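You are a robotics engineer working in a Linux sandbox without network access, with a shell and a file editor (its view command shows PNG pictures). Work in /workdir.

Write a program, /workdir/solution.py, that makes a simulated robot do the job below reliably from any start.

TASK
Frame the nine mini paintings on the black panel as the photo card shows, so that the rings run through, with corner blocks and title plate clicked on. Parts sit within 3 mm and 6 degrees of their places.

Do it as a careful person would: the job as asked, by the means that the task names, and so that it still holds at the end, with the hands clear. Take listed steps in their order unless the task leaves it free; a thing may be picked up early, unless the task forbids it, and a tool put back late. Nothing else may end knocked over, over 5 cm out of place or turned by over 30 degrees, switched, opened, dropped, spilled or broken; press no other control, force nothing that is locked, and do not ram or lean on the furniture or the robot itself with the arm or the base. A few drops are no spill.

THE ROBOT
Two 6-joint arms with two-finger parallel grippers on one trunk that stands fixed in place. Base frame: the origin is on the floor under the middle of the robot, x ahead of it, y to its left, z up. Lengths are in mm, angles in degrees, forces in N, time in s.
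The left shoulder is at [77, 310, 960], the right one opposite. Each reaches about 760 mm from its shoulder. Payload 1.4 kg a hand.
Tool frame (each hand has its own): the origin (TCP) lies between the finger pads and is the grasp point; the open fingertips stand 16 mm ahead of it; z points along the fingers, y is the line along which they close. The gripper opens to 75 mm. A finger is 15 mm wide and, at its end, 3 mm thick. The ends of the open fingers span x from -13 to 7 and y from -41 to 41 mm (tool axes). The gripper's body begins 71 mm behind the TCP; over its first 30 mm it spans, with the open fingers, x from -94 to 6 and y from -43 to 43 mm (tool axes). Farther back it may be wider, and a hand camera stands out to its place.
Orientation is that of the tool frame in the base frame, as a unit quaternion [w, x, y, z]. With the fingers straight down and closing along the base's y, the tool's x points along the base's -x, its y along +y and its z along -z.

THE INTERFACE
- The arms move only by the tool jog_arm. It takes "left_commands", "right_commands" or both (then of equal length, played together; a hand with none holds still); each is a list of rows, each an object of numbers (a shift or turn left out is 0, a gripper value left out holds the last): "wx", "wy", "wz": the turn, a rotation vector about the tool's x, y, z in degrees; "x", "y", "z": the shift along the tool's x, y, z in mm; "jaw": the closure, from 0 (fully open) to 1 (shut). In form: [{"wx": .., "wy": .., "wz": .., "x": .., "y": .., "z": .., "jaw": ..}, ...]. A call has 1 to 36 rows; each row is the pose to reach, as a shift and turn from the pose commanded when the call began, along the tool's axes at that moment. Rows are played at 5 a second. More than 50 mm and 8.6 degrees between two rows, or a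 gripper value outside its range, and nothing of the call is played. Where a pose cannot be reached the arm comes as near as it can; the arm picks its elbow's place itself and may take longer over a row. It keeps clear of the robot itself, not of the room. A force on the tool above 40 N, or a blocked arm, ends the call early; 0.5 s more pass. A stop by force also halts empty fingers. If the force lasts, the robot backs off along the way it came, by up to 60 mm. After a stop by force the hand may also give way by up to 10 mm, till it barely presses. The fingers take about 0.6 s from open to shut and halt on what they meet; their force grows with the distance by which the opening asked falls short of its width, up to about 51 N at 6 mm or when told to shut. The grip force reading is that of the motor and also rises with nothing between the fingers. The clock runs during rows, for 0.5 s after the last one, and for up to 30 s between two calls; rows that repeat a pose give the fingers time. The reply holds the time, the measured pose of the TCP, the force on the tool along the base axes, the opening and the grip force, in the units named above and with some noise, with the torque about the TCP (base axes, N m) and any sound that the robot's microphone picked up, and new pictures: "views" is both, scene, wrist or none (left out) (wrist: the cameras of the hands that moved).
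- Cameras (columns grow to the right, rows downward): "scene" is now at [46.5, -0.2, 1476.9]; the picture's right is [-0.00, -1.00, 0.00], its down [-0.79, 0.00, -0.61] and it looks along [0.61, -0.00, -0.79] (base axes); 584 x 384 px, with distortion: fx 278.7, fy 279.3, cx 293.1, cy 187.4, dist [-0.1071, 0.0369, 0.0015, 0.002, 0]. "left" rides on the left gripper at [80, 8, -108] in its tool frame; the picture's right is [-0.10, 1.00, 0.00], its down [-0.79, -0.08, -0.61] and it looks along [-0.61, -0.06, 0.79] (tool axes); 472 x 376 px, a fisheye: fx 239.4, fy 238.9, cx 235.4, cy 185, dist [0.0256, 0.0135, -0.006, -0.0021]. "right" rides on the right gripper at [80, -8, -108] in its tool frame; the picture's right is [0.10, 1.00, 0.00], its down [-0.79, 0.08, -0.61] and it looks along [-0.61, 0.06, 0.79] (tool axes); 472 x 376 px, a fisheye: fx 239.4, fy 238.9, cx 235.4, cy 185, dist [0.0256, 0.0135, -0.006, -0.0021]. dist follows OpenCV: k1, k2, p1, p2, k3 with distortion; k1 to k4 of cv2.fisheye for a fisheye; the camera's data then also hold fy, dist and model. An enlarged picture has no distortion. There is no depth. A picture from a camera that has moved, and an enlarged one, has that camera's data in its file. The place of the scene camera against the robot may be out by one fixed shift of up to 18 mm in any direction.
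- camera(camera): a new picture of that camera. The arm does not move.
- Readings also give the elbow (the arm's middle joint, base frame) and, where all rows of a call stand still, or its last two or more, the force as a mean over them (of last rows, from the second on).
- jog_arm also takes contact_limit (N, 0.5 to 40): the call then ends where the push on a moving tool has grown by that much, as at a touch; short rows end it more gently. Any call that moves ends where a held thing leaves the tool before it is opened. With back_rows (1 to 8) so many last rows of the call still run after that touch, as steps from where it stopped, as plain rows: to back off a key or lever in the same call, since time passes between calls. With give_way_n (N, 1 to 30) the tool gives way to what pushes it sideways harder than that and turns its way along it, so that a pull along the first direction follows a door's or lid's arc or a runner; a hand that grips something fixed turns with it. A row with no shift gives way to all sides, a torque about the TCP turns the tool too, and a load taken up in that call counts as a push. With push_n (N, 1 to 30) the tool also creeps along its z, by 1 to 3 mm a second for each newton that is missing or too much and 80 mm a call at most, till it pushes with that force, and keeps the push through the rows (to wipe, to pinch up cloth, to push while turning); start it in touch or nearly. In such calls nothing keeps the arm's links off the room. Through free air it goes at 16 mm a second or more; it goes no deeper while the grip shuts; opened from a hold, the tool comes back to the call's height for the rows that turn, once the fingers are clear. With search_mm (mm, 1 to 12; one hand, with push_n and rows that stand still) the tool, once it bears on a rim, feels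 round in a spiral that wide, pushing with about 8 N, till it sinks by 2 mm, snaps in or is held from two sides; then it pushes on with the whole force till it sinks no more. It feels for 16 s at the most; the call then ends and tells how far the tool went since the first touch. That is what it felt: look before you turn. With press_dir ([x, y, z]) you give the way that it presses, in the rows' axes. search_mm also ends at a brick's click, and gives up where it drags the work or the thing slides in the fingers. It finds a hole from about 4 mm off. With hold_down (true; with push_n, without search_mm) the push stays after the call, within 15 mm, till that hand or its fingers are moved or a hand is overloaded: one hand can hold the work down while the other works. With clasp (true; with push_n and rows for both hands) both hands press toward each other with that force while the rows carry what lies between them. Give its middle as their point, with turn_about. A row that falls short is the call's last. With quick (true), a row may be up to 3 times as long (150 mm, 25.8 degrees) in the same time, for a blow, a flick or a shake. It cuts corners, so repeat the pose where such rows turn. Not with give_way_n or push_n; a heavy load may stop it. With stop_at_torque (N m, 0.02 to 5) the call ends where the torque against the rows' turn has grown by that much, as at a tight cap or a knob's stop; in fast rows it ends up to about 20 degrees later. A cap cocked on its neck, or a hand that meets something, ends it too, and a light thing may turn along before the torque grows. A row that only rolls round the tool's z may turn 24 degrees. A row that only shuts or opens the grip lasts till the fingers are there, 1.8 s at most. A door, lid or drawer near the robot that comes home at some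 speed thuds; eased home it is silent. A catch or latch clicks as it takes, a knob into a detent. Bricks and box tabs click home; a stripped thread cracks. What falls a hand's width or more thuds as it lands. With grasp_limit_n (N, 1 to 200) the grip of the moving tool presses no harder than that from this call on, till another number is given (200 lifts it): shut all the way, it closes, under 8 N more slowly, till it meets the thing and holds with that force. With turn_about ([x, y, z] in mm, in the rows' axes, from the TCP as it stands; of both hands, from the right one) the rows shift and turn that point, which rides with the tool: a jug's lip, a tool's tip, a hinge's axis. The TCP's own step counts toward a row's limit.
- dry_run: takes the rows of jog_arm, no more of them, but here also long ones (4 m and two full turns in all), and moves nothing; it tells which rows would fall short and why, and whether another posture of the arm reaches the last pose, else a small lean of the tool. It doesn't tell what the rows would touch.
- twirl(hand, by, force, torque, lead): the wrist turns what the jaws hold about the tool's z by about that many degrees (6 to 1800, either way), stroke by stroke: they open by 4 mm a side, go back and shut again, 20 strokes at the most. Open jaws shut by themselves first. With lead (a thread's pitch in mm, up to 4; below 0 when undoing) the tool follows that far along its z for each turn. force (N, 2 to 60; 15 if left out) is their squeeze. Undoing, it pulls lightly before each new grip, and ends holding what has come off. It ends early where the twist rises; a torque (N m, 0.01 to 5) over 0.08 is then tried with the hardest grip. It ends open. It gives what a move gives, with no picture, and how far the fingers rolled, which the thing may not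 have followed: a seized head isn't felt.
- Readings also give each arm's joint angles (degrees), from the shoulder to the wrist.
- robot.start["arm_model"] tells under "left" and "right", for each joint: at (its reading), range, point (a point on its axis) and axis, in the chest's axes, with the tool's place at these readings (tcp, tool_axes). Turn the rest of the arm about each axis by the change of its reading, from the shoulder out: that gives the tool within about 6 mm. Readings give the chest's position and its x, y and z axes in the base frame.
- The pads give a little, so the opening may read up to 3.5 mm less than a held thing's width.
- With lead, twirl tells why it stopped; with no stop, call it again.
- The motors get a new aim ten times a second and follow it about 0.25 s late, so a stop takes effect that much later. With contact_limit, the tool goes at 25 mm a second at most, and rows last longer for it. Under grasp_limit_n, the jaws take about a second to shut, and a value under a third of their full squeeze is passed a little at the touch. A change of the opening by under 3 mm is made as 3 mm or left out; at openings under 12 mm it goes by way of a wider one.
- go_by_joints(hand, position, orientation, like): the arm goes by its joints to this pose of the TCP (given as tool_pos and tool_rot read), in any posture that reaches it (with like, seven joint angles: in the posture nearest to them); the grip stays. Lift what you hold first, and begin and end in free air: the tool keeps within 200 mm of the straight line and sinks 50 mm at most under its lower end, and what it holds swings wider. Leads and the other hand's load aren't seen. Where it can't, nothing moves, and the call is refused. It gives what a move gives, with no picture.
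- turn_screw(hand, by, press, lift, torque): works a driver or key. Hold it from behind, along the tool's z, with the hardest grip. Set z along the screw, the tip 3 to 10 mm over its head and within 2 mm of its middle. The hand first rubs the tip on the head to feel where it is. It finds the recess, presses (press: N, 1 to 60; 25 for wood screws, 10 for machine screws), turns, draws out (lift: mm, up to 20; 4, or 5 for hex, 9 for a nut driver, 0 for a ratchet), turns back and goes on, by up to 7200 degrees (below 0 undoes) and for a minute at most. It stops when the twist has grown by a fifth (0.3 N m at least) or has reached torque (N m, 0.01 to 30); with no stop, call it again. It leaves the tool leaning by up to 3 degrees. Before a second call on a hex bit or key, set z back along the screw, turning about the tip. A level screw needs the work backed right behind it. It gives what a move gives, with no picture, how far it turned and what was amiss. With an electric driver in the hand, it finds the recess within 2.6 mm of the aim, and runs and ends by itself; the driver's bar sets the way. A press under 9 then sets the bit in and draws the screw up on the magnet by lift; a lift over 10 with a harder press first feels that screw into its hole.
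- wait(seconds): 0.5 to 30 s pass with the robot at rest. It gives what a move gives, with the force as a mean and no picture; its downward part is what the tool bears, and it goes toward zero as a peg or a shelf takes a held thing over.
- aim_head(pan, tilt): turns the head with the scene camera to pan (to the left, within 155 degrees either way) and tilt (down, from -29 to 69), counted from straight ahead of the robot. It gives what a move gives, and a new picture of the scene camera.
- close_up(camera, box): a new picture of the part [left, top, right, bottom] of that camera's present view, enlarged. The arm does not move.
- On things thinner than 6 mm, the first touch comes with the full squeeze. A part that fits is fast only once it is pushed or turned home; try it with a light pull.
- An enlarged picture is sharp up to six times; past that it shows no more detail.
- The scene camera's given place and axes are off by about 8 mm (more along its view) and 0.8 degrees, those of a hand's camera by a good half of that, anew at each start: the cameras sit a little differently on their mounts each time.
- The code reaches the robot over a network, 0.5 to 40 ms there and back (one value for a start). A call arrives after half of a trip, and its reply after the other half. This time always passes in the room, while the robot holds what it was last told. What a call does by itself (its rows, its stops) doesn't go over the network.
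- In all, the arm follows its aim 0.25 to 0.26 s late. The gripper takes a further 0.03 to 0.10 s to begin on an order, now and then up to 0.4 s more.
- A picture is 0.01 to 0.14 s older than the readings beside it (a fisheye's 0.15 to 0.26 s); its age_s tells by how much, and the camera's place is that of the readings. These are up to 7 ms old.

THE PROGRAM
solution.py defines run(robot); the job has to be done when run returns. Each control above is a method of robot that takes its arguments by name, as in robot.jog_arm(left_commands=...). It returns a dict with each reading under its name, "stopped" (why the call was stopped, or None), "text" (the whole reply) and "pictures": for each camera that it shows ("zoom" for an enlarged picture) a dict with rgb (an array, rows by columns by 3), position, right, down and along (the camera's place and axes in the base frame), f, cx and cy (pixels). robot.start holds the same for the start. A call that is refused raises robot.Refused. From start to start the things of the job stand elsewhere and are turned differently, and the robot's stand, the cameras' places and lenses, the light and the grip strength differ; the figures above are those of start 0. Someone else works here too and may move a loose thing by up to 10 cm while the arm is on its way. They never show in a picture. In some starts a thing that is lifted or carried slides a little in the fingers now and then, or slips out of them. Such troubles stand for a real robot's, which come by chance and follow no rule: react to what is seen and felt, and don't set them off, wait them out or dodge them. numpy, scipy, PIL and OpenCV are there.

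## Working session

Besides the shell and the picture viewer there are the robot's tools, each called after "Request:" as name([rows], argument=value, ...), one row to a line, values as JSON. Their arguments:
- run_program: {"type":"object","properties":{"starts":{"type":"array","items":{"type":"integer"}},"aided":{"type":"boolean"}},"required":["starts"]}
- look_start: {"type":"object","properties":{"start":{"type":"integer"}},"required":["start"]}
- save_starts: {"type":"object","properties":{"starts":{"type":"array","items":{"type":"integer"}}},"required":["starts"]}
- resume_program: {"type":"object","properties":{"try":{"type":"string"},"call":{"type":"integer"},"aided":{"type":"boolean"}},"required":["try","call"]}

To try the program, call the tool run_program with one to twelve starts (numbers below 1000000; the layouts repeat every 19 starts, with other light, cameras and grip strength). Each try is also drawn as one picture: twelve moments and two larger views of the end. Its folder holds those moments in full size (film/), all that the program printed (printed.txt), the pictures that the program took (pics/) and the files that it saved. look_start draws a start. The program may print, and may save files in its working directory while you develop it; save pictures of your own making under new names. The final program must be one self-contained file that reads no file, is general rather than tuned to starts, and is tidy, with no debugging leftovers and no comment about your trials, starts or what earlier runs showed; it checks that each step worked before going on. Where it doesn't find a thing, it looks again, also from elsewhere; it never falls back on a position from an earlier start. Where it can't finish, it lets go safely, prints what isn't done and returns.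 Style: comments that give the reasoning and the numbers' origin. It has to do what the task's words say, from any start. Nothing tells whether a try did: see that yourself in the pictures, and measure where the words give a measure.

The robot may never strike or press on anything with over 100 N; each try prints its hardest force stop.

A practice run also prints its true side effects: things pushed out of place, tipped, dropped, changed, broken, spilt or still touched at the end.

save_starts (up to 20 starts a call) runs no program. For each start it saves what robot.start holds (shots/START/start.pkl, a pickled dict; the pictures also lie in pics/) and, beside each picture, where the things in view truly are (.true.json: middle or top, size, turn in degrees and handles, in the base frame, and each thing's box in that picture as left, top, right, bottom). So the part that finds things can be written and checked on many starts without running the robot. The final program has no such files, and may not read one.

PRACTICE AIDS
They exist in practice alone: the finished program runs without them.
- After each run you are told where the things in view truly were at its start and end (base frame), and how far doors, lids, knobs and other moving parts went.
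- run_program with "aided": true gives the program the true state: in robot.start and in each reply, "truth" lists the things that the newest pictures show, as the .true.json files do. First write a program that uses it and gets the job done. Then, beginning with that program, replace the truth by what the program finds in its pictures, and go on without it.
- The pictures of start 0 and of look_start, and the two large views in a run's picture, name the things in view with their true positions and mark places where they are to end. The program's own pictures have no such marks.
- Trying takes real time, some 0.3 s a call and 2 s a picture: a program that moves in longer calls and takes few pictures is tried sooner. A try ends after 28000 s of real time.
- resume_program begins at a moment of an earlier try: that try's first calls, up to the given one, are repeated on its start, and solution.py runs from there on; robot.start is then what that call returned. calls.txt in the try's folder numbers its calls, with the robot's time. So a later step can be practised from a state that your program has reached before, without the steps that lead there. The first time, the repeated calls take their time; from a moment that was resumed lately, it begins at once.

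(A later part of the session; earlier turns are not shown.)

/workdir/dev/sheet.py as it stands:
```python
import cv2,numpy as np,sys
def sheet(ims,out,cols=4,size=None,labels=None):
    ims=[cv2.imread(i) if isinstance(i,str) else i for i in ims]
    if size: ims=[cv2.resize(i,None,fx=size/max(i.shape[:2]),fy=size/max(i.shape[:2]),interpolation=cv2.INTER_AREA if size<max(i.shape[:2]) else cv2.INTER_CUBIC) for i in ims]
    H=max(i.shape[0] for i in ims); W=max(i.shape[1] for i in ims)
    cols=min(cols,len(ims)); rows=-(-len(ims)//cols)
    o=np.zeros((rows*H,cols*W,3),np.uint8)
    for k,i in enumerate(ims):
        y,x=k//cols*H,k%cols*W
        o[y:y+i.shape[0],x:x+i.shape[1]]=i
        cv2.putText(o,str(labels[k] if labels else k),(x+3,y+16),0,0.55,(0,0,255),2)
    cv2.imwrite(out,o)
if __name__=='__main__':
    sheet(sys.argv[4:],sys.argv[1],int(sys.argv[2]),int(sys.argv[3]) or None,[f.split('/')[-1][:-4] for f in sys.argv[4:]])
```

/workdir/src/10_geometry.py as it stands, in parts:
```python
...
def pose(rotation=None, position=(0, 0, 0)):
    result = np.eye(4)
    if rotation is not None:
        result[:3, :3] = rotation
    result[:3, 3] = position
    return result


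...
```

```bash
cd /workdir; grep -v "^ *[0-9]* *[0-9]*   \(loc\|load\|lower\|shut\| seat\)" runs/013_start40/trace.txt | cut -c1-200 | grep -v "^.\{11\}  *\(loc\|load\|lower\|shut\|seat\)" | grep -v "SITS.*True" | head -120
```

```text
  11     7   holes -0.22
  11     7   identify changed title plate
  11     7 survey 18 panel [533.1  72.9 778. ] -89.6 edge [245.1  70.4 766.4]
  14    16 mount left s0.94 n115/9 [-1.1 -5.7 -4.6  0.   0.5  0.1]
  24    31 mount right s0.86 n117/9 [-2.3  0.4  0.4  0.3  0.5 -0.2]
  30    37 STEP painting 7 [321.5 208.1 766.4] left cost 1.2 lean 0 seat 6 [-64.  -64.    7.5] real 47
  55    68 STEP title plate [315.4 126.3 766.4] left cost 1.2 lean 0 seat 0 [   0. -145.    0.] real 83
  58    72 TROUBLE the title plate is not where it was
  65    80   identify changed title plate
  65    80 survey 18 panel [533.1  72.9 778. ] -89.6 edge [245.1  70.4 766.4]
  65    80   home pa6:0.91/0.3/0.1
  65    80 STEP title plate [317.4  53.  766.4] left cost 1.2 lean 0 seat 0 [   0. -145.    0.] real 98
  94   116    ! ['heard: snap']
  95   116   PRESS title plate True
  95   116 STEP rail [ 311.8 -123.8  775.4] left cost 1.5 lean 5 seat 1 [-111.    0.    0.] real 139
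 113   136    ! ["stopped in row 5 (left hand): the force on the tool changed by as much as was asked; the commanded pose now lies on the row's line, as far along as the tool got"]
 120   142 SLIDE left [533.6  73.3 778. ] to [400.   72.2 778. ]
 155   178 survey 18 panel [401.2  72.9 778. ] -89.4 edge [245.1  70.4 766.4]
 155   178   home pa6:0.88/0.5/0.1 ra1:0.79/0.0/0.1 ti0:0.57/0.1/0.0
 155   178 STEP painting 6 [310.4 312.6 775.4] left cost 1.2 lean 0 seat 5 [64.   0.   7.5] real 233
 179   205 STEP painting 9 [381.  399.9 775.4] left cost 1.2 lean 0 seat 8 [ 64.  -64.    7.5] real 268
 212   237 STEP painting 2 [548.9 294.1 775.4] left cost 1.2 lean 0 seat 1 [ 0.  64.   7.5] real 312
 236   266 STEP painting 1 [552.4 374.  775.4] left cost 1.2 lean 0 seat 0 [-64.   64.    7.5] real 351
 263   297 STEP rail [ 482.6 -212.5  775.4] right cost 1.4 lean 0 seat 2 [  -0. -111.    0.] real 391
 285   325    ! ["stopped in row 5 (right hand): the force on the tool changed by as much as was asked; the commanded pose now lies on the row's line, as far along as the tool got"]
 286   326    ! ["stopped in row 3 (right hand): the force on the tool changed by as much as was asked; the commanded pose now lies on the row's line, as far along as the tool got"]
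 293   333 STEP corner block [ 443.3 -450.4  766.4] right cost 0.7 lean -10 seat 2 [-111. -111.    0.] real 438
 324   369    ! ["stopped in row 4 (right hand): the force on the tool changed by as much as was asked; the commanded pose now lies on the row's line, as far along as the tool got"]
 325   370    ! ["stopped in row 2 (right hand): the force on the tool changed by as much as was asked; the commanded pose now lies on the row's line, as far along as the tool got"]
 328   388    ! ["right hand out of reach, approached as far as the arm can: row 2 (row 2: the arm would meet the robot's body; short by 0.0 mm and 0.0 degrees)", 'the right tool went since the first 
 332   391    ! ["right hand out of reach, approached as far as the arm can: row 1 (row 1: the arm would meet the robot's body; short by 4.0 mm and 6.0 degrees)"]
 335   393    ! ["right hand out of reach, approached as far as the arm can: row 1 (row 1: the arm would meet the robot's body; short by 4.0 mm and 6.0 degrees)"]
 338   395    ! ["right hand out of reach, approached as far as the arm can: row 1 (row 1: the arm would meet the robot's body; short by 5.0 mm and 6.0 degrees)"]
 341   397    ! ["right hand out of reach, approached as far as the arm can: row 1 (row 1: the arm would meet the robot's body; short by 5.0 mm and 6.0 degrees)"]
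 344   399    ! ["right hand out of reach, approached as far as the arm can: row 1 (row 1: the arm would meet the robot's body; short by 5.0 mm and 6.0 degrees)"]
 347   401    ! ["right hand out of reach, approached as far as the arm can: row 2 (row 2: the arm would meet the robot's body; short by 5.0 mm and 3.0 degrees)"]
 350   419    ! ["right hand out of reach, approached as far as the arm can: row 1, 2 (row 1: the arm would meet the robot's body; short by 0.0 mm and 0.0 degrees)", 'the right tool went since the fir
 354   422    ! ["right hand out of reach, approached as far as the arm can: row 1 (row 1: the arm would meet the robot's body; short by 7.0 mm and 6.0 degrees)"]
 357   424    ! ["right hand out of reach, approached as far as the arm can: row 1 (row 1: the arm would meet the robot's body; short by 4.0 mm and 5.0 degrees)"]
 360   426    ! ["right hand out of reach, approached as far as the arm can: row 1 (row 1: the arm would meet the robot's body; short by 5.0 mm and 6.0 degrees)"]
 363   428    ! ["right hand out of reach, approached as far as the arm can: row 1 (row 1: the arm would meet the robot's body; short by 5.0 mm and 5.0 degrees)"]
 366   430    ! ["right hand out of reach, approached as far as the arm can: row 1 (row 1: the arm would meet the robot's body; short by 5.0 mm and 5.0 degrees)"]
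 369   432    ! ["right hand out of reach, approached as far as the arm can: row 2 (row 2: the arm would meet the robot's body; short by 6.0 mm and 3.0 degrees)"]
 372   445    ! ["right hand out of reach, approached as far as the arm can: row 1, 2 (row 1: the arm would meet the robot's body; short by 0.0 mm and 0.0 degrees)"]
 375   447 TROUBLE the corner block does not go onto its seat
 384   457 survey 18 panel [401.9  72.9 778.1] -89.6 edge [245.1  70.4 766.4]
 384   457   home pa8:0.93/0.3/0.2 pa0:0.81/0.4/0.1 pa1:0.93/0.6/0.2 pa5:0.89/0.7/0.2 pa6:0.84/0.5/0.1 ra2:0.93/0.3/0.0 ra1:0.78/0.0/0.2 ti0:0.67/0.4/0.1
 384   457 STEP corner block [ 442.6 -452.8  766.6] right cost 2.7 lean -10 seat 2 [-111. -111.    0.] real 726
 386   468    ! ["right hand out of reach, approached as far as the arm can: row 5 (row 5: the arm would meet the robot's body; short by 5.0 mm and 0.0 degrees)"]
 389   470    ! ["right hand out of reach, approached as far as the arm can: row 1 (row 1: the arm would meet the robot's body; short by 4.0 mm and 0.0 degrees)"]
 392   472    ! ["right hand out of reach, approached as far as the arm can: row 1 (row 1: the arm would meet the robot's body; short by 4.0 mm and 0.0 degrees)"]
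 395   474    ! ["right hand out of reach, approached as far as the arm can: row 1 (row 1: the arm would meet the robot's body; short by 4.0 mm and 0.0 degrees)"]
 398   476    ! ["right hand out of reach, approached as far as the arm can: row 1 (row 1: the arm would meet the robot's body; short by 3.0 mm and 0.0 degrees)"]
 401   478    ! ["right hand out of reach, approached as far as the arm can: row 1 (row 1: the arm would meet the robot's body; short by 5.0 mm and 0.0 degrees)"]
 404   480    ! ["right hand out of reach, approached as far as the arm can: row 2 (row 2: the arm would meet the robot's body; short by 7.0 mm and 0.0 degrees)"]
 407   494    ! ["right hand out of reach, approached as far as the arm can: row 1, 2 (row 1: the arm would meet the robot's body; short by 0.0 mm and 0.0 degrees)"]
 411   496    ! ["right hand out of reach, approached as far as the arm can: row 2 (row 2: the arm would meet the robot's body; short by 7.0 mm and 0.0 degrees)"]
 414   499    ! ["right hand out of reach, approached as far as the arm can: row 2 (row 2: the arm would meet the robot's body; short by 11.0 mm and 0.0 degrees)"]
 417   501    ! ["right hand out of reach, approached as far as the arm can: row 1 (row 1: the arm would meet the robot's body; short by 3.0 mm and 0.0 degrees)"]
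 420   502    ! ["right hand out of reach, approached as far as the arm can: row 1 (row 1: the arm would meet the robot's body; short by 5.0 mm and 0.0 degrees)"]
 423   504    ! ["right hand out of reach, approached as far as the arm can: row 1 (row 1: the arm would meet the robot's body; short by 3.0 mm and 0.0 degrees)"]
 426   507    ! ["right hand out of reach, approached as far as the arm can: row 2 (row 2: the arm would meet the robot's body; short by 6.0 mm and 0.0 degrees)"]
 429   520    ! ["right hand out of reach, approached as far as the arm can: row 1, 2 (row 1: the arm would meet the robot's body; short by 0.0 mm and 0.0 degrees)"]
 433   523    ! ["right hand out of reach, approached as far as the arm can: row 2 (row 2: the arm would meet the robot's body; short by 6.0 mm and 0.0 degrees)"]
 436   525    ! ["right hand out of reach, approached as far as the arm can: row 1 (row 1: the arm would meet the robot's body; short by 3.0 mm and 0.0 degrees)"]
 439   527    ! ["right hand out of reach, approached as far as the arm can: row 1 (row 1: the arm would meet the robot's body; short by 5.0 mm and 0.0 degrees)"]
 442   529    ! ["right hand out of reach, approached as far as the arm can: row 1 (row 1: the arm would meet the robot's body; short by 5.0 mm and 0.0 degrees)"]
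 445   531    ! ["right hand out of reach, approached as far as the arm can: row 1 (row 1: the arm would meet the robot's body; short by 6.0 mm and 0.0 degrees)"]
 448   533    ! ["right hand out of reach, approached as far as the arm can: row 2 (row 2: the arm would meet the robot's body; short by 8.0 mm and 0.0 degrees)"]
 451   547    ! ["right hand out of reach, approached as far as the arm can: row 1, 2 (row 1: the arm would meet the robot's body; short by 0.0 mm and 0.0 degrees)"]
 454   549 TROUBLE the corner block does not go onto its seat
 463   558 survey 18 panel [401.9  72.9 778.1] -89.6 edge [245.1  70.4 766.4]
 463   558   home pa8:0.92/0.3/0.2 pa0:0.81/0.4/0.1 pa1:0.93/0.5/0.1 pa5:0.89/0.7/0.1 pa6:0.85/0.5/0.1 ra2:0.93/0.4/0.0 ra1:0.79/0.1/0.2 ti0:0.68/0.6/0.0
 463   558 STEP corner block [ 442.6 -452.8  766.6] right cost 4.1 lean -10 seat None [ 295.  -405.   766.4] real 893
 467   566    ! ["stopped in row 4 (right hand): the force on the tool changed by as much as was asked; the commanded pose now lies on the row's line, as far along as the tool got"]
 469   569 STEP rail [ 481.8 -262.4  775.4] right cost 1.4 lean 0 seat 3 [111.  -0.   0.] real 908
 472   574   holes -0.19
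 493   594 STEP corner block [ 295.  -405.   766.4] right cost 0.0 lean 0 seat 3 [ 111. -111.    0.] real 943
 525   631    ! ['heard: snap']
 526   632   PRESS corner block True
 526   632 STEP painting 5 [310.8 533.  771.9] left cost 1.4 lean 0 seat 4 [0.  0.  7.5] real 995
 551   665 STEP corner block [ 395.3 -338.2  775.4] right cost 3.3 lean 20 seat 2 [-111. -111.    0.] real 1036
 579   714    ! ['the right tool went since the first touch: [-0.3, -1.7, -3.6]']
 590   725    ! ['heard: snap']
 591   725   PRESS corner block True
 591   725 STEP rail [ 629.8 -123.4  773.6] right cost 5.5 lean 25 seat 0 [  0. 111.   0.] real 1149
 633   766 STEP corner block [ 593.4 -449.1  766.4] right cost 1.9 lean 20 seat 0 [111. 111.   0.] real 1210
 672   803    ! ['the right tool went since the first touch: [-0.9, 0.0, -5.2]', 'stopped in row 2 (right hand): it sank and bears again, or is held from two sides; the commanded pose is now the measu
 683   813    ! ['heard: snap']
 684   814   PRESS corner block True
 684   814 STEP painting 8 [547.1 593.1 766.5] left cost 5.6 lean 30 seat 7 [  0.  -64.    7.5] real 1293
 721   856 STEP painting 3 [700.3 325.4 766.4] left cost 10.2 lean 45 seat None [330.  365.  775.4] real 1354
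 736   878    ! ["stopped in row 5 (left hand): the force on the tool changed by as much as was asked; the commanded pose now lies on the row's line, as far along as the tool got"]
 739   881 STEP painting 3 [330.  365.  775.4] left cost 1.7 lean 10 seat 2 [64.  64.   7.5] real 1382
 769   913    ! ["stopped in row 4 (left hand): the force on the tool changed by as much as was asked; the commanded pose now lies on the row's line, as far along as the tool got"]
 776   919 STEP painting 4 [676.5 482.7 766.4] left cost 10.4 lean 45 seat None [330.  330.  775.4] real 1434
 791   941    ! ["stopped in row 5 (left hand): the force on the tool changed by as much as was asked; the commanded pose now lies on the row's line, as far along as the tool got"]
 792   942    ! ["stopped in row 1 (left hand): the force on the tool changed by as much as was asked; the commanded pose now lies on the row's line, as far along as the tool got"]
 794   945 STEP painting 4 [330.  330.  775.4] left cost 1.2 lean 0 seat 3 [-64.    0.    7.5] real 1462
 821   974 STEP corner block [ 743.4 -330.9  766.4] right cost 9.8 lean 50 seat None [ 330.  -125.   775.4] real 1499
 839  1005 STEP corner block [ 330.  -125.   775.4] left cost 0.0 lean 0 seat 1 [-111.  111.    0.] real 1529
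 870  1058    ! ['the left tool went since the first touch: [0.1, 0.2, -0.3]']
 881  1068    ! ['heard: snap']
 882  1069   PRESS corner block True
 889  1075 survey 18 panel [402.1  73.  778.1] -89.6 edge [245.1  70.4 766.4]
 889  1075   home pa8:0.91/0.2/0.1 pa2:0.93/0.7/0.1 pa0:0.84/0.3/0.1 pa1:0.93/0.4/0.1 pa5:0.89/0.6/0.3 pa6:0.79/0.4/0.1 pa7:0.86/0.5/0.1 pa4:0.92/0.8/0.5 pa3:0.81/0.2/0.2 co3:0.73/0.5/1.2 co0:0.84/0.1
 889  1075 END real 1659
```

View /workdir/runs/013_start40/film.png

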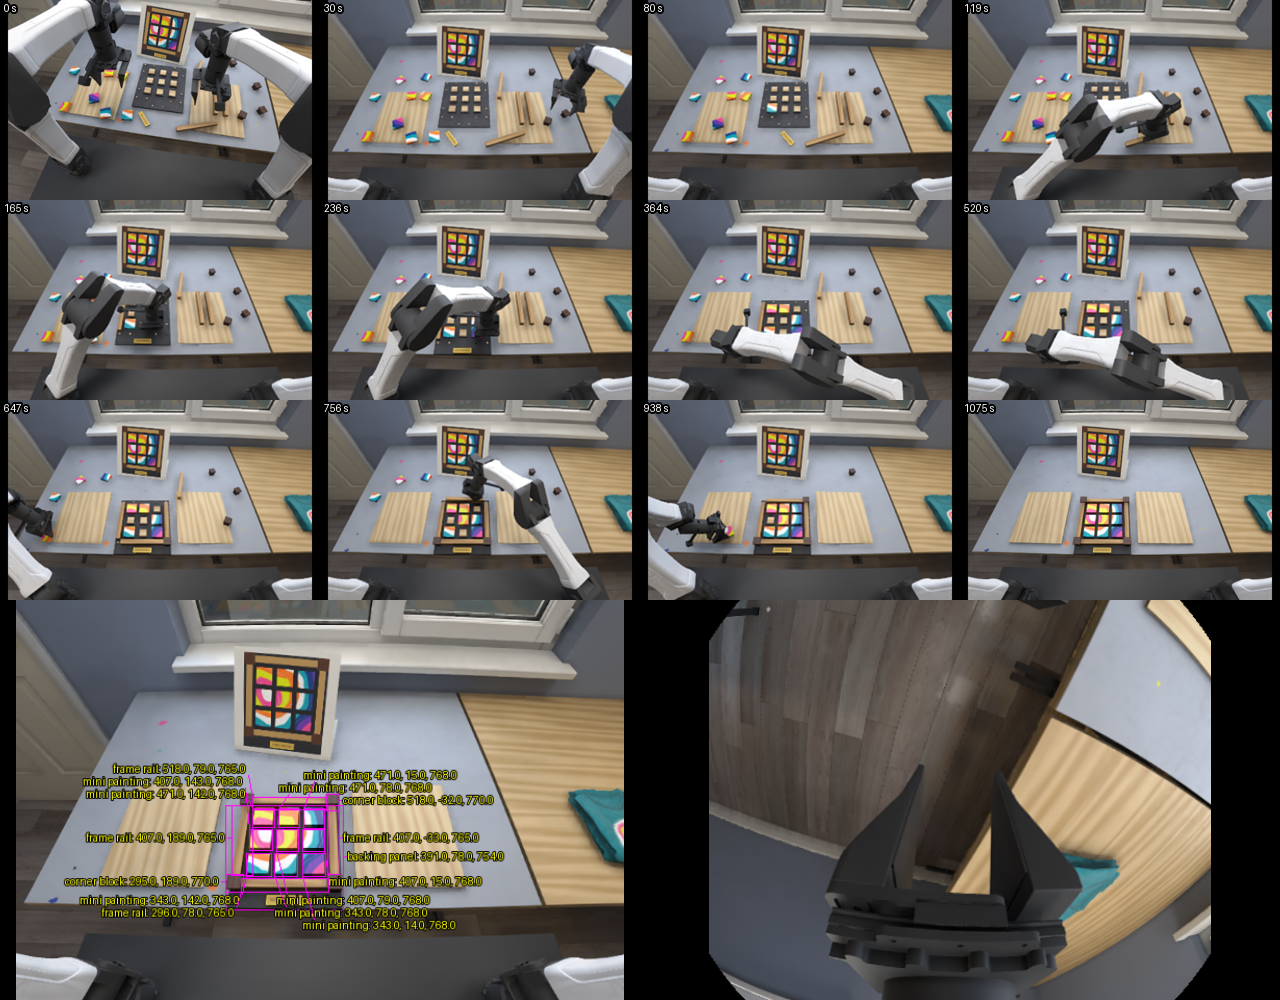

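```bash
cd /workdir && cat > dev/tr.sh <<'E'
#!/bin/sh
# short trace: tr.sh RUN [lo hi]
awk -v lo=${2:-0} -v hi=${3:-99999} '$1>=lo && $1<=hi' /workdir/runs/$1/trace.txt | sed -e 's/; the commanded pose[^]]*//' -e 's/the force on the tool changed by as much as was asked/touch/' -e 's/out of reach, approached as far as the arm can/REACH/' -e 's/ real [0-9]*$//' -e 's/  */ /g' | cut -c1-${W:-170}
E
cat > dev/ts.sh <<'E'
#!/bin/sh
/workdir/dev/tr.sh "$@" | grep -v "^ *[0-9]* [0-9]* \(loc\|load\|lower\|shut\|seat\|home\|mount\) " | grep -v "SITS.*True\|: touch\|heard: snap\|PRESS.*True" | awk '{k=$3 $4 $5 $6 $7; if (k!=p || $3!="!") print; p=k}'
E
chmod +x dev/*.sh; dev/ts.sh 013_start38
```

```text
 11 7 holes -0.20
 11 7 holes -0.16
 11 7 holes -0.25
 11 7 holes -0.22
 11 7 survey 18 panel [578.4 -50.8 774.4] -92.4 edge [297.4 -53.2 762.8]
 30 38 STEP painting 3 [360.6 80.5 762.8] left cost 4.0 lean 0 seat None [365. 260. 771.8]
 49 67 SLIDE right [578.7 -50.6 774.4] to [438.7 -51.9 774.4]
 78 100 survey 18 panel [442. -54.2 774.4] -92.3 edge [297.4 -53.2 762.8]
 78 100 STEP painting 8 [508.4 350.3 771.8] left cost 1.2 lean 0 seat 7 [ 0. -64. 7.5]
 102 130 STEP painting 7 [341.8 181.1 771.7] left cost 1.2 lean 0 seat 6 [-64. -64. 7.5]
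 129 158 STEP painting 4 [394.6 411.5 767.8] left cost 1.3 lean 5 seat 3 [-64. 0. 7.5]
 162 193 STEP rail [ 486.3 -336.3 771.8] right cost 1.4 lean 0 seat 2 [ -0. -111. 0.]
 187 225 STEP rail [ 548.3 -384.5 771.8] right cost 1.5 lean 5 seat 3 [111. -0. 0.]
 211 251 STEP corner block [ 504.8 -611.9 762.8] right cost 1.9 lean 20 seat 3 [ 111. -111. 0.]
 239 298 ! ['the right tool went since the first touch: [1.0, 0.1, 0.6]']
 276 358 TROUBLE the corner block does not go onto its seat
 284 364 survey 18 panel [442.1 -54.1 774.4] -92.4 edge [297.4 -53.2 762.8]
 284 364 STEP corner block [ 507.6 -612.1 762.9] right cost 2.1 lean 20 seat 3 [ 111. -111. 0.]
 304 401 ! ['the right tool went since the first touch: [-0.1, -1.1, -0.8]']
 347 464 TROUBLE the corner block does not go onto its seat
 355 470 survey 18 panel [442.2 -54.1 774.4] -92.3 edge [297.4 -53.2 762.8]
 355 470 STEP corner block [ 507.6 -612.1 762.9] right cost 4.3 lean 20 seat 3 [ 111. -111. 0.]
 380 497 STEP painting 9 [529.8 271.6 771.8] left cost 2.3 lean 15 seat 8 [ 64. -64. 7.5]
 411 533 STEP rail [ 546.6 -284.5 771.8] right cost 2.4 lean 15 seat 1 [-111. 0. 0.]
 442 570 STEP painting 6 [324.7 411.7 767.5] left cost 4.2 lean 25 seat 5 [64. 0. 7.5]
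 473 607 STEP painting 1 [495.1 156.6 771.8] left cost 4.4 lean -10 seat 0 [-64. 64. 7.5]
 497 636 STEP painting 5 [623.7 453.9 762.8] left cost 5.5 lean 30 seat 4 [0. 0. 7.5]
 528 685 ! ['the left tool went since the first touch: [-0.6, -0.5, -1.3]']
 551 702 STEP rail [ 545.7 -234.4 771.8] right cost 6.0 lean 25 seat 0 [ 0. 111. 0.]
 585 740 STEP corner block [ 358.3 -367. 775.5] right cost 5.0 lean -40 seat 0 [111. 111. 0.]
 618 790 ! ['the right tool went since the first touch: [-2.6, -0.2, -2.4]']
 665 855 TROUBLE the corner block does not go onto its seat
 673 861 survey 18 panel [441.9 -59.1 774.4] -93.8 edge [297.4 -53.2 762.8]
 673 861 STEP corner block [ 359.5 -370.2 775.6] right cost 4.6 lean -40 seat 2 [-111. -111. 0.]
 690 898 ! ['the right tool went since the first touch: [-5.4, 4.4, -1.6]']
 738 963 TROUBLE the corner block does not go onto its seat
 740 969 ! ['heard: thud, thud', 'stopped in row 23 (right hand): the held thing left the tool]
 740 969 TROUBLE stopped in row 23 (right hand): the held thing left the tool
 741 969 ! ['heard: thud']
 748 974 survey 17 panel [445.8 -66.6 774.4] -92.6 edge [297.4 -53.2 762.8]
 748 974 STEP painting 3 [362.8 260.2 771.8] left cost 9.5 lean 0 seat None [365. 190. 771.8]
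 765 996 STEP painting 3 [365. 190. 771.8] right cost 5.4 lean 30 seat 2 [64. 64. 7.5]
 796 1035 STEP painting 2 [602.4 153. 771.8] left cost 10.5 lean 20 seat None [365. 190. 771.8]
 815 1064 STEP painting 2 [365. 190. 771.8] left cost 5.5 lean 30 seat 1 [ 0. 64. 7.5]
 848 1098 STEP title plate [ 362.9 -251.7 771.7] right cost 5.2 lean 0 seat None [ 365. -580. 762.8]
 872 1130 STEP title plate [ 365. -580. 762.8] right cost 1.2 lean 0 seat 0 [ 0. -145. 0.]
 909 1175 STEP corner block [ 632.9 -459.5 771.8] right cost 6.7 lean 35 seat None [365. 155. 771.8]
 931 1207 STEP corner block [365. 155. 771.8] left cost 0.0 lean 0 seat 2 [-111. -111. 0.]
 965 1247 STEP corner block [ 671.7 -549.7 762.8] right cost 10.1 lean 45 seat None [ 365. -580. 762.8]
 984 1277 STEP corner block [ 365. -580. 762.8] right cost 0.7 lean 0 seat 0 [111. 111. 0.]
 999 1296 ! ['stopped in row 17 (right hand): the held thing left the tool]
 999 1296 TROUBLE stopped in row 17 (right hand): the held thing left the tool
1007 1300 survey 18 panel [446.1 -66.6 774.4] -92.6 edge [297.4 -53.2 762.8]
1007 1300 STEP corner block [441.5 -94.2 810.7] right cost 4.0 lean 80 seat None [ 365. -562.7 775.9]
1010 1308 TROUBLE the corner block is not where it was
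1017 1312 survey 17 panel [446.1 -66.7 774.4] -92.6 edge [297.4 -53.2 762.8]
1017 1312 STEP corner block [ 496.9 -285.8 771.8] right cost 0.7 lean 0 seat 0 [111. 111. 0.]
1029 1329 ! ['stopped in row 5 (right hand): the held thing left the tool]
1029 1329 TROUBLE stopped in row 5 (right hand): the held thing left the tool
1037 1333 survey 17 panel [446.1 -66.7 774.4] -92.6 edge [297.4 -53.2 762.8]
1037 1333 STEP corner block [ 514.5 -278.7 784.9] right cost 10.9 lean 90 seat None [ 408.7 -355. 784.9]
1055 1363 STEP corner block [ 408.7 -355. 784.9] right cost 6.7 lean -25 seat 0 [111. 111. 0.]
1088 1416 ! ['the right tool went since the first touch: [-3.3, 1.9, -1.6]']
1107 1433 survey 17 panel [446.2 -66.3 774.4] -92.5 edge [297.4 -53.2 762.8]
1114 1437 survey 18 panel [446.3 -68.1 774.4] -92.5 edge [297.4 -53.2 762.8]
1114 1437 STEP corner block [ 260.3 -267.7 762.8] right cost 7.6 lean 25 seat None [365. 155. 771.8]
1117 1446 TROUBLE the corner block is not where it was
1125 1453 survey 17 panel [446.2 -66.3 774.4] -92.5 edge [297.4 -53.2 762.8]
1131 1453 survey 17 panel [446.2 -66.3 774.4] -92.5 edge [297.4 -53.2 762.8]
1138 1458 survey 18 panel [446.4 -68. 774.4] -92.5 edge [297.4 -53.2 762.8]
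1145 1463 survey 17 panel [446.5 -64.9 774.4] -92.5 edge [297.4 -53.2 762.8]
1145 1463 REVISIT rail 1
1156 1476 survey 17 panel [446.3 -66.3 774.4] -92.5 edge [297.4 -53.2 762.8]
1163 1479 survey 18 panel [446.4 -68. 774.4] -92.5 edge [297.4 -53.2 762.8]
1163 1479 STEP corner block [ 242.1 -270.4 775.9] right cost 9.1 lean -80 seat None [ 415. -273.7 784.9]
1164 1484 ! ["right hand REACH: row 6 (row 6: the arm would meet the robot's body; short by 25.0 mm and 8.0 degrees)"]
1166 1485 TROUBLE the corner block is not where it was
1174 1488 survey 17 panel [446.3 -66.3 774.4] -92.5 edge [297.4 -53.2 762.8]
1180 1488 survey 17 panel [446.3 -66.3 774.4] -92.5 edge [297.4 -53.2 762.8]
1187 1493 survey 18 panel [446.4 -68. 774.4] -92.5 edge [297.4 -53.2 762.8]
1187 1493 STEP corner block [278.6 -71.4 800.3] left cost 9.5 lean -100 seat None [373.7 175. 784.9]
1190 1502 TROUBLE the corner block is not where it was
1198 1508 survey 17 panel [446.3 -66.3 774.4] -92.5 edge [297.4 -53.2 762.8]
1204 1508 survey 17 panel [446.3 -66.3 774.4] -92.5 edge [297.4 -53.2 762.8]
1211 1513 survey 18 panel [446.3 -68. 774.4] -92.5 edge [297.4 -53.2 762.8]
1218 1518 survey 17 panel [446.5 -64.9 774.4] -92.5 edge [297.4 -53.2 762.8]
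1218 1518 REVISIT rail 1
1229 1530 survey 17 panel [446.2 -66.3 774.4] -92.5 edge [297.4 -53.2 762.8]
1236 1533 survey 18 panel [446.4 -68. 774.4] -92.5 edge [297.4 -53.2 762.8]
1236 1533 STEP corner block [ 263.7 -153.7 780.7] left cost 9.9 lean 80 seat None [373.7 315. 784.9]
1239 1544 TROUBLE the corner block is not where it was
1247 1552 survey 17 panel [446.2 -66.3 774.4] -92.5 edge [297.4 -53.2 762.8]
1253 1552 survey 17 panel [446.2 -66.3 774.4] -92.5 edge [297.4 -53.2 762.8]
1260 1558 survey 18 panel [446.3 -68. 774.4] -92.5 edge [297.4 -53.2 762.8]
1267 1562 survey 17 panel [446.5 -64.9 774.4] -92.5 edge [297.4 -53.2 762.8]
1267 1562 END
```

```bash
cd /workdir && dev/tr.sh 013_start38 211 282 | cut -c1-130; ls runs/013_start38/ov | awk -F_ '$1>=211 && $1<=282' | tr '\n' ' '
```

```text
 211 251 loc panel s0.81 n719/1 arm [ 0. -0.3 -0.3 -0.1 -0. -0. ] thing [-0. 0.1 0. 0. 0. 0. ]
 211 251 SITS rail True s0.87 n110/3 0.87[ 0.2 -0.2 -0.2 0.3 -0.2 -0. ] 0.87[ 0.2 -0.2 -0.2 0.3 -0.2 -0. ] 0.76[ 0.7 -0.2 1. 1. 0.
 211 251 STEP corner block [ 504.8 -611.9 762.8] right cost 1.9 lean 20 seat 3 [ 111. -111. 0.]
 214 256 loc corn s0.88 n157/4 arm [-1.8 0.4 -1.6 0.5 -0. -0. ] thing [ 2.3 -0.7 0.1 -0.2 0.1 -0.1]
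 217 258 loc corn s0.84 n169/1 arm [-0.2 -0.2 -0.3 0.1 -0.1 0. ] thing [ 0.5 0.5 0.1 -0.1 0.1 -0. ]
 218 260 lower short -0.7 F [-0.3 0.2 0.4]
 219 262 shut 34 33.2
 222 264 load s0.88 n189/6 [-1.1 -0.1 -0.7 0.1 0.5 -0.2] w 33.2
 225 270 load s0.59 n102/7 [ 0. -0. 0. 0. 0. -0.] w 33.2
 225 270 loc panel s0.67 n484/4 arm [ 1.3 -0.6 2.3 0.1 -0. -0.1] thing [-0.2 0.1 -0. 0. -0. -0. ]
 225 270 seat [ 3.4 4.1 46.7 0.5 -0. -0.2] zmax 46.7
 228 273 load s0.66 n96/7 [ 0. -0. 0. 0. 0. -0.] w 33.2
 228 273 loc panel s0.75 n368/1 arm [-0.4 -0.2 0.4 0.1 0.2 0. ] thing [ 0.1 0. -0. -0. -0. -0. ]
 228 273 seat [ 5.4 5.1 14.4 0.4 -0.2 -0.1] zmax 14.5
 231 275 load s0.61 n91/7 [ 0. -0. 0. -0. 0. -0.] w 33.2
 231 275 loc panel s0.75 n330/1 arm [ 0.2 -0.5 0.2 -0. -0. -0.1] thing [-0.1 0.2 -0. 0. -0. -0. ]
 231 275 seat [ 0.5 2.1 13.8 0.1 0.2 -0.1] zmax 13.9
 234 277 load s0.59 n91/7 [ 0. -0. 0. -0. 0. -0.] w 33.2
 234 277 loc panel s0.77 n329/1 arm [ 0.1 -0.1 -0. 0. 0. -0. ] thing [-0. 0. 0. -0. -0. -0.]
 234 277 seat [ 1. 1.1 13.9 0.1 0.2 -0.1] zmax 13.9
 235 279 ! ["stopped in row 3 (right hand): touch]
 236 280 lower short 2.6 F [-1. -0.5 8.9]
 238 281 load s0.67 n91/7 [ 0. -0. 0. -0. 0. -0.] w 33.2
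 238 281 loc panel s0.78 n323/1 arm [ 0. 0.2 0.9 0. -0.1 0. ] thing [ 0. -0.1 -0. 0. -0. -0. ]
 238 281 seat [ 0.1 0.4 10. 0. 0.1 0.1] zmax 10.0
 239 298 ! ['the right tool went since the first touch: [1.0, 0.1, 0.6]']
 241 299 load s0.58 n89/7 [ 0. -0. 0. -0. -0. -0.] w 33.2
 241 299 loc panel s0.66 n312/4 arm [-0.5 -0.6 -0.2 0.4 0. 0. ] thing [ 0.2 0.3 0. -0. 0. -0. ]
 241 299 seat [-0.2 1.3 10.4 -1.5 -0.8 0.2] zmax 10.8
 245 301 load s0.63 n96/7 [ 0. -0. 0. -0. -0. -0.] w 33.2
 245 301 loc panel s0.74 n313/1 arm [ 0.5 0. -0.1 -0.2 0.2 -0.1] thing [-0.2 -0. 0. 0. -0. 0. ]
 245 301 seat [ 1.1 4.6 16. 0.6 0.4 0.2] zmax 16.2
 248 303 load s0.60 n94/7 [ 0. -0. 0. 0. 0. -0.] w 33.2
 248 303 loc panel s0.75 n319/1 arm [ 0.1 0.3 0.3 -0. 0. 0.1] thing [-0.1 -0.2 -0. 0. -0. -0. ]
 248 303 seat [-0.6 1.4 15.4 0.3 0.4 0.3] zmax 15.5
 251 306 load s0.63 n94/7 [ 0. -0. 0. -0. 0. -0.] w 33.2
 251 306 loc panel s0.75 n311/1 arm [-0.2 0.1 0.2 0.1 -0. 0. ] thing [ 0.1 -0.1 -0. -0. -0. 0. ]
 251 306 seat [-0.1 1.6 15. 0.3 0.3 -0. ] zmax 15.1
 254 308 load s0.63 n91/7 [ 0. -0. 0. -0. -0. -0.] w 33.2
 254 308 loc panel s0.76 n330/1 arm [-0.1 0.2 0. -0. -0. 0.1] thing [ 0.1 -0.2 0. 0. 0. -0.1]
 254 308 seat [ 0.3 0.6 15. 0. 0.1 -0. ] zmax 15.1
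 255 309 ! ["stopped in row 3 (right hand): touch]
 256 310 ! ["stopped in row 1 (right hand): touch]
 256 310 lower short 3.4 F [-0.5 -0.4 3.9]
 258 311 load s0.66 n91/7 [ 0. -0. 0. -0. 0. 0.] w 33.2
 258 311 loc panel s0.76 n320/1 arm [ 0.2 -0.4 0.3 0. 0. -0.1] thing [-0.1 0.2 -0. -0. -0. 0. ]
 258 311 seat [ 0.1 0.4 10.2 0. 0.1 -0.2] zmax 10.3
 259 328 ! ['the right tool went since the first touch: [0.8, -0.3, 0.2]']
 261 329 load s0.58 n89/7 [ 0. -0. 0. -0. 0. -0.] w 33.2
 261 329 loc panel s0.76 n317/4 arm [-0.1 0.6 0.4 0.2 0.1 0. ] thing [ 0.1 -0.3 -0. -0. -0. 0. ]
 261 329 seat [-0.4 -0.2 10.4 -1.3 -0.6 0.4] zmax 10.8
 265 332 load s0.68 n96/7 [ 0. -0. 0. -0. 0. -0.] w 33.2
 265 332 loc panel s0.76 n318/1 arm [ 0.3 -1. -0.1 -0. -0. -0.1] thing [-0.1 0.4 0. -0. 0. -0. ]
 265 332 seat [ 0.6 5.9 15.9 0.4 0.2 0. ] zmax 16.0
 268 334 load s0.62 n93/7 [ 0. -0. 0. -0. -0. -0.] w 33.2
 268 334 loc panel s0.75 n343/1 arm [-0.1 0.5 0.1 0. -0. 0.1] thing [ 0. -0.3 -0. 0. 0. -0. ]
 268 334 seat [ 0.4 0.6 16.4 0.1 0.3 -0.2] zmax 16.5
 269 336 ! ["stopped in row 3 (right hand): touch]
 270 337 ! ["stopped in row 1 (right hand): touch]
 270 337 lower short 3.3 F [-1.2 0.2 3.9]
 272 338 load s0.62 n90/7 [ 0. -0. 0. -0. -0. -0.] w 33.2
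 272 338 loc panel s0.77 n317/1 arm [-0.3 0.1 0.3 -0. 0.1 0.1] thing [ 0.1 -0.1 -0. 0. -0. -0. ]
 272 338 seat [-0.1 0.1 10.1 0.1 0.3 -0.1] zmax 10.2
 273 356 ! ['the right tool went since the first touch: [0.8, -0.4, 0.3]']
 275 357 load s0.58 n91/7 [ 0. -0. 0. -0. -0. -0.] w 33.2
 275 357 loc panel s0.66 n303/4 arm [-0.3 -0.7 0.2 0.3 -0.1 0. ] thing [ 0.2 0.4 -0. -0. 0. -0. ]
 275 357 seat [-0.2 1.8 10.2 -0.9 -0.8 0.7] zmax 10.5
 276 358 TROUBLE the corner block does not go onto its seat
0211_insprail.jpg 0211_panel.jpg 0214_corn.jpg 0217_corn.jpg 0222_holdcorn.jpg 0225_holdcorn.jpg 0225_panel.jpg 0228_holdcorn.jpg 0228_panel.jpg 0231_holdcorn.jpg 0231_panel.jpg 0234_holdcorn.jpg 0234_panel.jpg 0238_holdcorn.jpg 0238_panel.jpg 0241_holdcorn.jpg 0241_panel.jpg 0245_holdcorn.jpg 0245_panel.jpg 0248_holdcorn.jpg 0248_panel.jpg 0251_holdcorn.jpg 0251_panel.jpg 0254_holdcorn.jpg 0254_panel.jpg 0258_holdcorn.jpg 0258_panel.jpg 0261_holdcorn.jpg 0261_panel.jpg 0265_holdcorn.jpg 0265_panel.jpg 0268_holdcorn.jpg 0268_panel.jpg 0272_holdcorn.jpg 0272_panel.jpg 0275_holdcorn.jpg 0275_panel.jpg 
```

```bash
cd /workdir/runs/013_start38/ov && python3 ../../../dev/sheet.py /tmp/s.png 3 480 0222_holdcorn.jpg 0234_holdcorn.jpg 0238_holdcorn.jpg 0238_panel.jpg 0258_holdcorn.jpg 0272_holdcorn.jpg
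```

```text
(no output)
```

View /tmp/s.png

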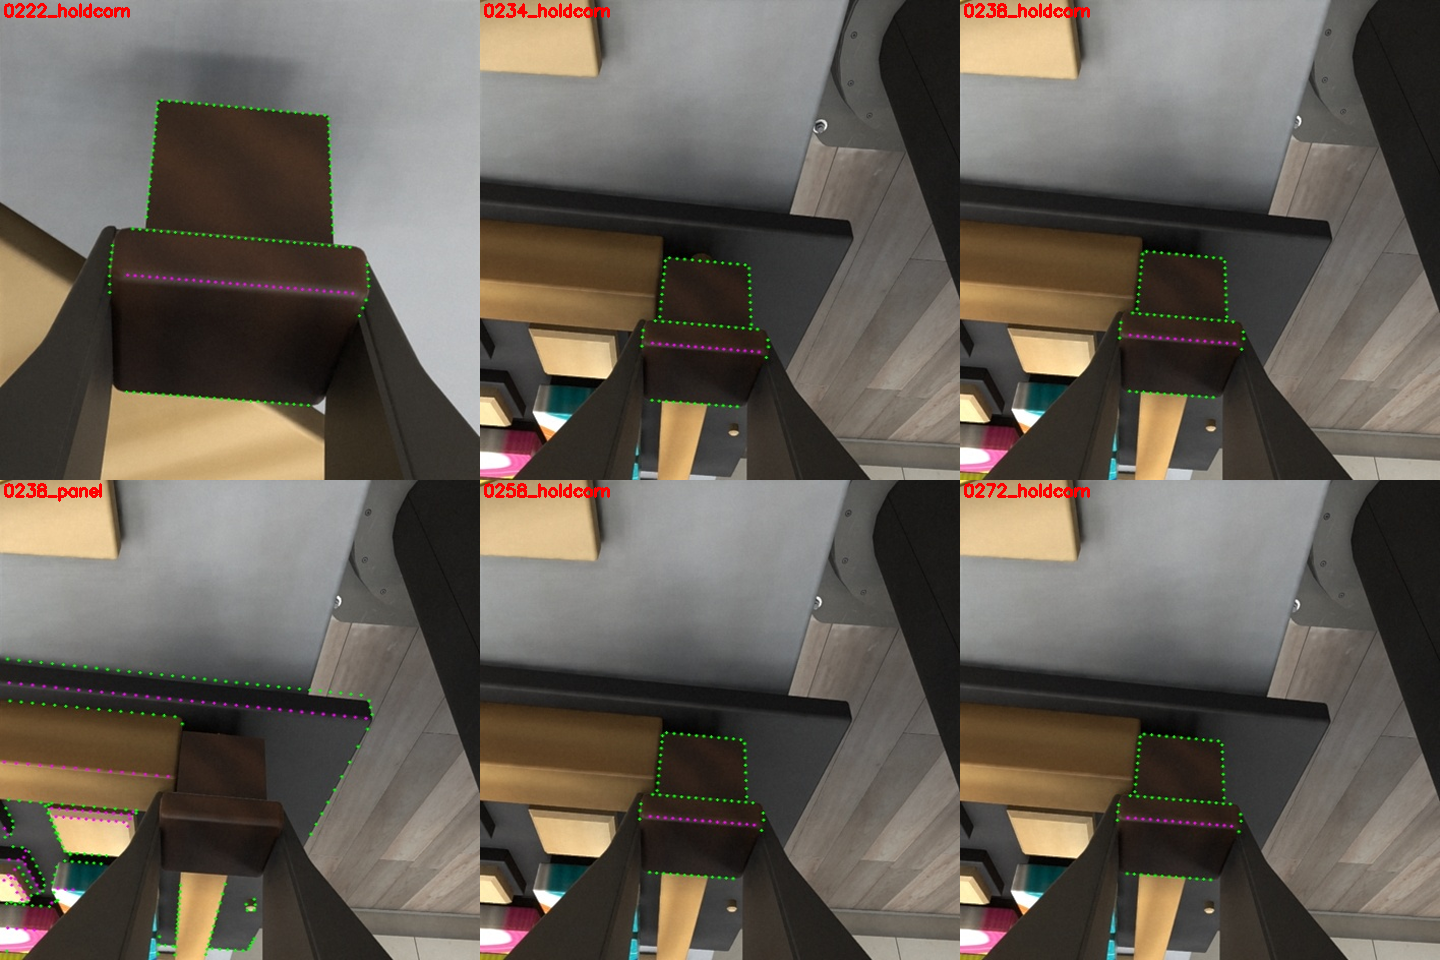

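```bash
cd /workdir && for r in "013_start38 355 380" "013_start38 931 965" "013_start40 493 526" "013_start40 565 591" "013_start40 650 684" "013_start40 855 882"; do echo == $r; W=150 dev/tr.sh $r | grep -v "loc\|load" | tail -n 12; done
```

```text
== 013_start38 355 380
 355 470 survey 18 panel [442.2 -54.1 774.4] -92.3 edge [297.4 -53.2 762.8]
 355 470 home pa3:0.96/0.7/0.1 pa7:0.75/0.3/0.1 pa6:0.91/0.4/0.4 ra2:0.89/0.3/0.0 ra3:0.74/0.3/0.2
 358 477 seat [ 1.4 3.7 46.6 -1.4 -0.2 -0.3] zmax 46.9
 361 480 seat [ 2.4 3.6 15.5 -0.6 0. -0.1] zmax 15.6
 364 482 seat [-0.5 -0.3 14.1 -0.2 -0.1 0.1] zmax 14.2
 367 484 seat [ 1.1 0.5 13.6 -0.1 -0.2 0.1] zmax 13.6
 368 485 lower short 1.2 F [-0.9 -1.2 3.1]
 370 486 seat [ 0.5 0.1 8.3 -0.1 0. -0. ] zmax 8.4
 379 496 ! ['heard: snap']
 380 497 STEP painting 9 [529.8 271.6 771.8] left cost 2.3 lean 15 seat 8 [ 64. -64. 7.5]
== 013_start38 931 965
 939 1222 lower short 0.5 F [-0.2 0.7 0.2]
 940 1224 shut 34 33.2
 946 1230 seat [ 2.6 3.8 45.5 -0.3 -0.2 0.1] zmax 45.6
 949 1232 seat [ 5.3 4.9 16.3 0.1 -0.5 -0.1] zmax 16.4
 952 1234 seat [ 0.8 0.4 15.9 -0.1 0.1 -0.1] zmax 15.9
 953 1235 lower short 0.5 F [ 1.2 -0.3 0.4]
 955 1236 seat [ 1.3 0.3 6.6 -0.2 -0. -0. ] zmax 6.6
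 964 1246 ! ['heard: snap']
== 013_start40 493 526
 493 594 SITS rail True s0.96 n104/3 0.96[ 0.8 -0.1 -1.9 -0.2 -0.2 0. ] 0.96[ 0.8 -0.1 -1.9 -0.1 -0.2 0. ] 0.96[ 0.8 -0. -1.9 -0.1 -0.2 0. ]
 500 603 lower short 0.3 F [-0.2 0. 0.7]
 501 605 shut 34 33.2
 507 614 seat [-2.2 5.2 47.1 1.6 0.4 -0.4] zmax 47.5
 510 617 seat [ 5.3 6.1 15.7 0.3 0.2 0.2] zmax 15.8
 513 619 seat [ 0.9 0.3 15.1 0.2 0.3 0.2] zmax 15.2
 514 620 lower short -0.5 F [-0.8 0.4 3.1]
 516 621 seat [0.6 0.9 6.4 0.5 0.2 0.2] zmax 6.5
 525 631 ! ['heard: snap']
 526 632 STEP painting 5 [310.8 533. 771.9] left cost 1.4 lean 0 seat 4 [0. 0. 7.5]
== 013_start40 565 591
 566 689 seat [-0.1 4.4 43.2 -0.3 0.5 0.3] zmax 43.4
 569 691 seat [ 4.1 3.4 16.5 -0.3 -0.2 -0.1] zmax 16.6
 572 693 seat [ 2.7 0.1 15.9 0. -0.3 -0.2] zmax 16.0
 575 695 seat [ 0.5 1. 11.8 0.2 0.1 -0.1] zmax 11.9
 576 696 lower short 2.5 F [0.5 0.2 6.1]
 578 697 seat [ 1.6 0.3 9.8 0.1 -0.2 -0.1] zmax 9.8
 579 714 ! ['the right tool went since the first touch: [-0.3, -1.7, -3.6]']
 581 715 seat [ 0.9 0.1 6.3 -0.7 -1.9 0.6] zmax 6.8
 590 725 ! ['heard: snap']
 591 725 STEP rail [ 629.8 -123.4 773.6] right cost 5.5 lean 25 seat 0 [ 0. 111. 0.]
== 013_start40 650 684
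 653 787 seat [ 3.3 -2.9 47.7 0.2 -0.4 0.4] zmax 47.8
 656 790 seat [ 2.5 -3.2 14.7 0. -0.1 0.1] zmax 14.8
 659 792 seat [ 3.1 -2.6 15.2 0.1 -0. -0.3] zmax 15.2
 662 794 seat [ 2.1 -1.1 14.7 -0.1 -0. -0.2] zmax 14.7
 665 795 seat [-0.6 -1.3 11.5 -0.2 0.2 -0.2] zmax 11.6
 668 797 seat [ 1.4 0.2 15.4 0. 0. 0.1] zmax 15.4
 669 798 lower short 3.3 F [0.1 0.3 8.2]
 671 800 seat [ 1.4 0.2 10.9 0.1 -0.1 0.1] zmax 10.9
 672 803 ! ['the right tool went since the first touch: [-0.9, 0.0, -5.2]', 'stopped in row 2 (right hand): it sank and bears again, or is held from t
 674 804 seat [ 0.3 0.1 5.7 -0. 0.1 0.2] zmax 5.7
 683 813 ! ['heard: snap']
 684 814 STEP painting 8 [547.1 593.1 766.5] left cost 5.6 lean 30 seat 7 [ 0. -64. 7.5]
== 013_start40 855 882
 857 1032 seat [ 4.5 -4.4 45.6 0.1 -1.1 0. ] zmax 45.8
 860 1034 seat [ 3.7 -3. 16.3 -0.2 -0.3 0.1] zmax 16.4
 863 1036 seat [ 3.3 -0.3 12.3 -0. -0.2 0.2] zmax 12.4
 866 1038 seat [ 0.6 -0.1 13.9 -0.2 -0.1 0.2] zmax 13.9
 867 1039 lower short 2.9 F [-0.3 -0.3 3.8]
 869 1040 seat [ 0.5 -0.4 10.6 -0.1 -0.2 -0.1] zmax 10.7
 870 1058 ! ['the left tool went since the first touch: [0.1, 0.2, -0.3]']
 872 1059 seat [ 0.8 0.1 7. 0.7 -0.4 0.5] zmax 7.2
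 881 1068 ! ['heard: snap']
```

```bash
cd /workdir && sed -n 236,241p runs/013_start38/calls.txt | cut -c1-200; for r in "013_start38" "013_start40"; do W=190 dev/tr.sh $r | grep "SITS \(corner\|title\)"; done; cat > solution.py <<'E'
import numpy as np
from scipy.spatial.transform import Rotation
def run(robot):
    def show(tag):
        r=robot.camera(camera='right'); t=r['truth']; t=t['things'] if isinstance(t,dict) else t
        print(tag,[(x['name'][:6],x['centre'],x.get('yaw'),x.get('tilt')) for x in t if 'block' in x['name'] or 'panel' in x['name'] or 'rail' in x['name']])
    r=robot.wait(seconds=0.5)
    show('start')
    for f in (8,12,16,20):
        w,x,y,z=r['right_tool_rot']; R=Rotation.from_quat([x,y,z,w]).as_matrix()
        r=robot.jog_arm(right_commands=[{'x':0}]*6,push_n=f,press_dir=[float(-v) for v in R[2]])
        print(f,r['right_tool_pos'],r['right_wrist_force'],r['right_moment'],r.get('heard'),r['stopped']); show(f)
E
```

```text
236 279.6 s jog_arm
237 280.6 s wait
238 280.6 s close_up
239 297.6 s jog_arm
240 298.6 s wait
241 298.6 s close_up
 374 490 SITS corner block True s0.60 n99/3 0.60[-0.2 0.2 1.6 0. 0. -0.1] 0.53[-0.1 -0.1 1.5 -2.2 0.1 -0.4] 0.31[-0.2 0.6 8.8 -1.9 -1. -0.3]
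 903 1169 SITS title plate True s0.79 n220/3 0.79[-0.2 0.2 -0.7 1.2 -0.4 0.4] 0.77[-0.2 1.8 -1.5 -0.2 -0.6 0.4] 0.64[-0.3 0.8 7.5 -0.2 -0.8 0.1]
 959 1240 SITS corner block True s0.69 n112/3 0.69[ 0. 1. 3. 0.1 -0.5 -0.1] 0.67[ 0. 0.9 2.5 1.1 -0.5 -0. ] 0.36[-0.8 -1.3 3. 4.4 0.6 0.6]
1094 1421 SITS corner block True s0.76 n72/3 0.76[ 0.1 -0.5 -3.5 1.2 0. 0.8] 0.73[-0.5 -0.1 8. 0.1 0.2 1. ] 0.73[-0.5 -0.1 8. 0.1 0.2 1.1]
 89 110 SITS title plate True s0.76 n224/3 0.76[ 0.4 -0.3 0. -0.3 -0.2 -0.2] 0.76[ 0.4 -0.3 0. -0.3 -0.2 -0.2] 0.76[ 0.4 -1.6 -0.8 0.6 -0.6 -0.2]
 520 625 SITS corner block True s0.65 n111/3 0.65[-0.1 -0.9 2.4 -0.2 -0.3 -0.6] 0.33[ 0. 1.3 2.3 -2.3 -0.5 -0.5] 0.29[-0.6 0.5 8.4 -2.2 -0.4 -0.5]
 585 719 SITS corner block True s0.66 n82/3 0.66[-0.1 0.3 1.2 0.1 -0.4 -0.2] 0.52[ 0.4 0.7 4.5 -3.4 0.4 0.3] 0.33[-0.1 -0.2 8.8 -2.2 0.5 0.4]
 678 808 SITS corner block True s0.76 n82/3 0.76[ 0. 0. 1.1 0.2 0.3 -0.4] 0.48[ 1.7 -0.1 2. -0.1 4.7 -0.3] 0.33[ 0.4 -0.1 9.9 -1.1 0.6 -0.4]
 876 1063 SITS corner block True s0.66 n100/3 0.66[ 0.1 0.8 2.7 0.6 -0.3 0.3] 0.63[ 0. 0.8 2. 2. -0.1 0.4] 0.38[-0.3 -0.5 8.4 1.7 -0.6 0.2]
```

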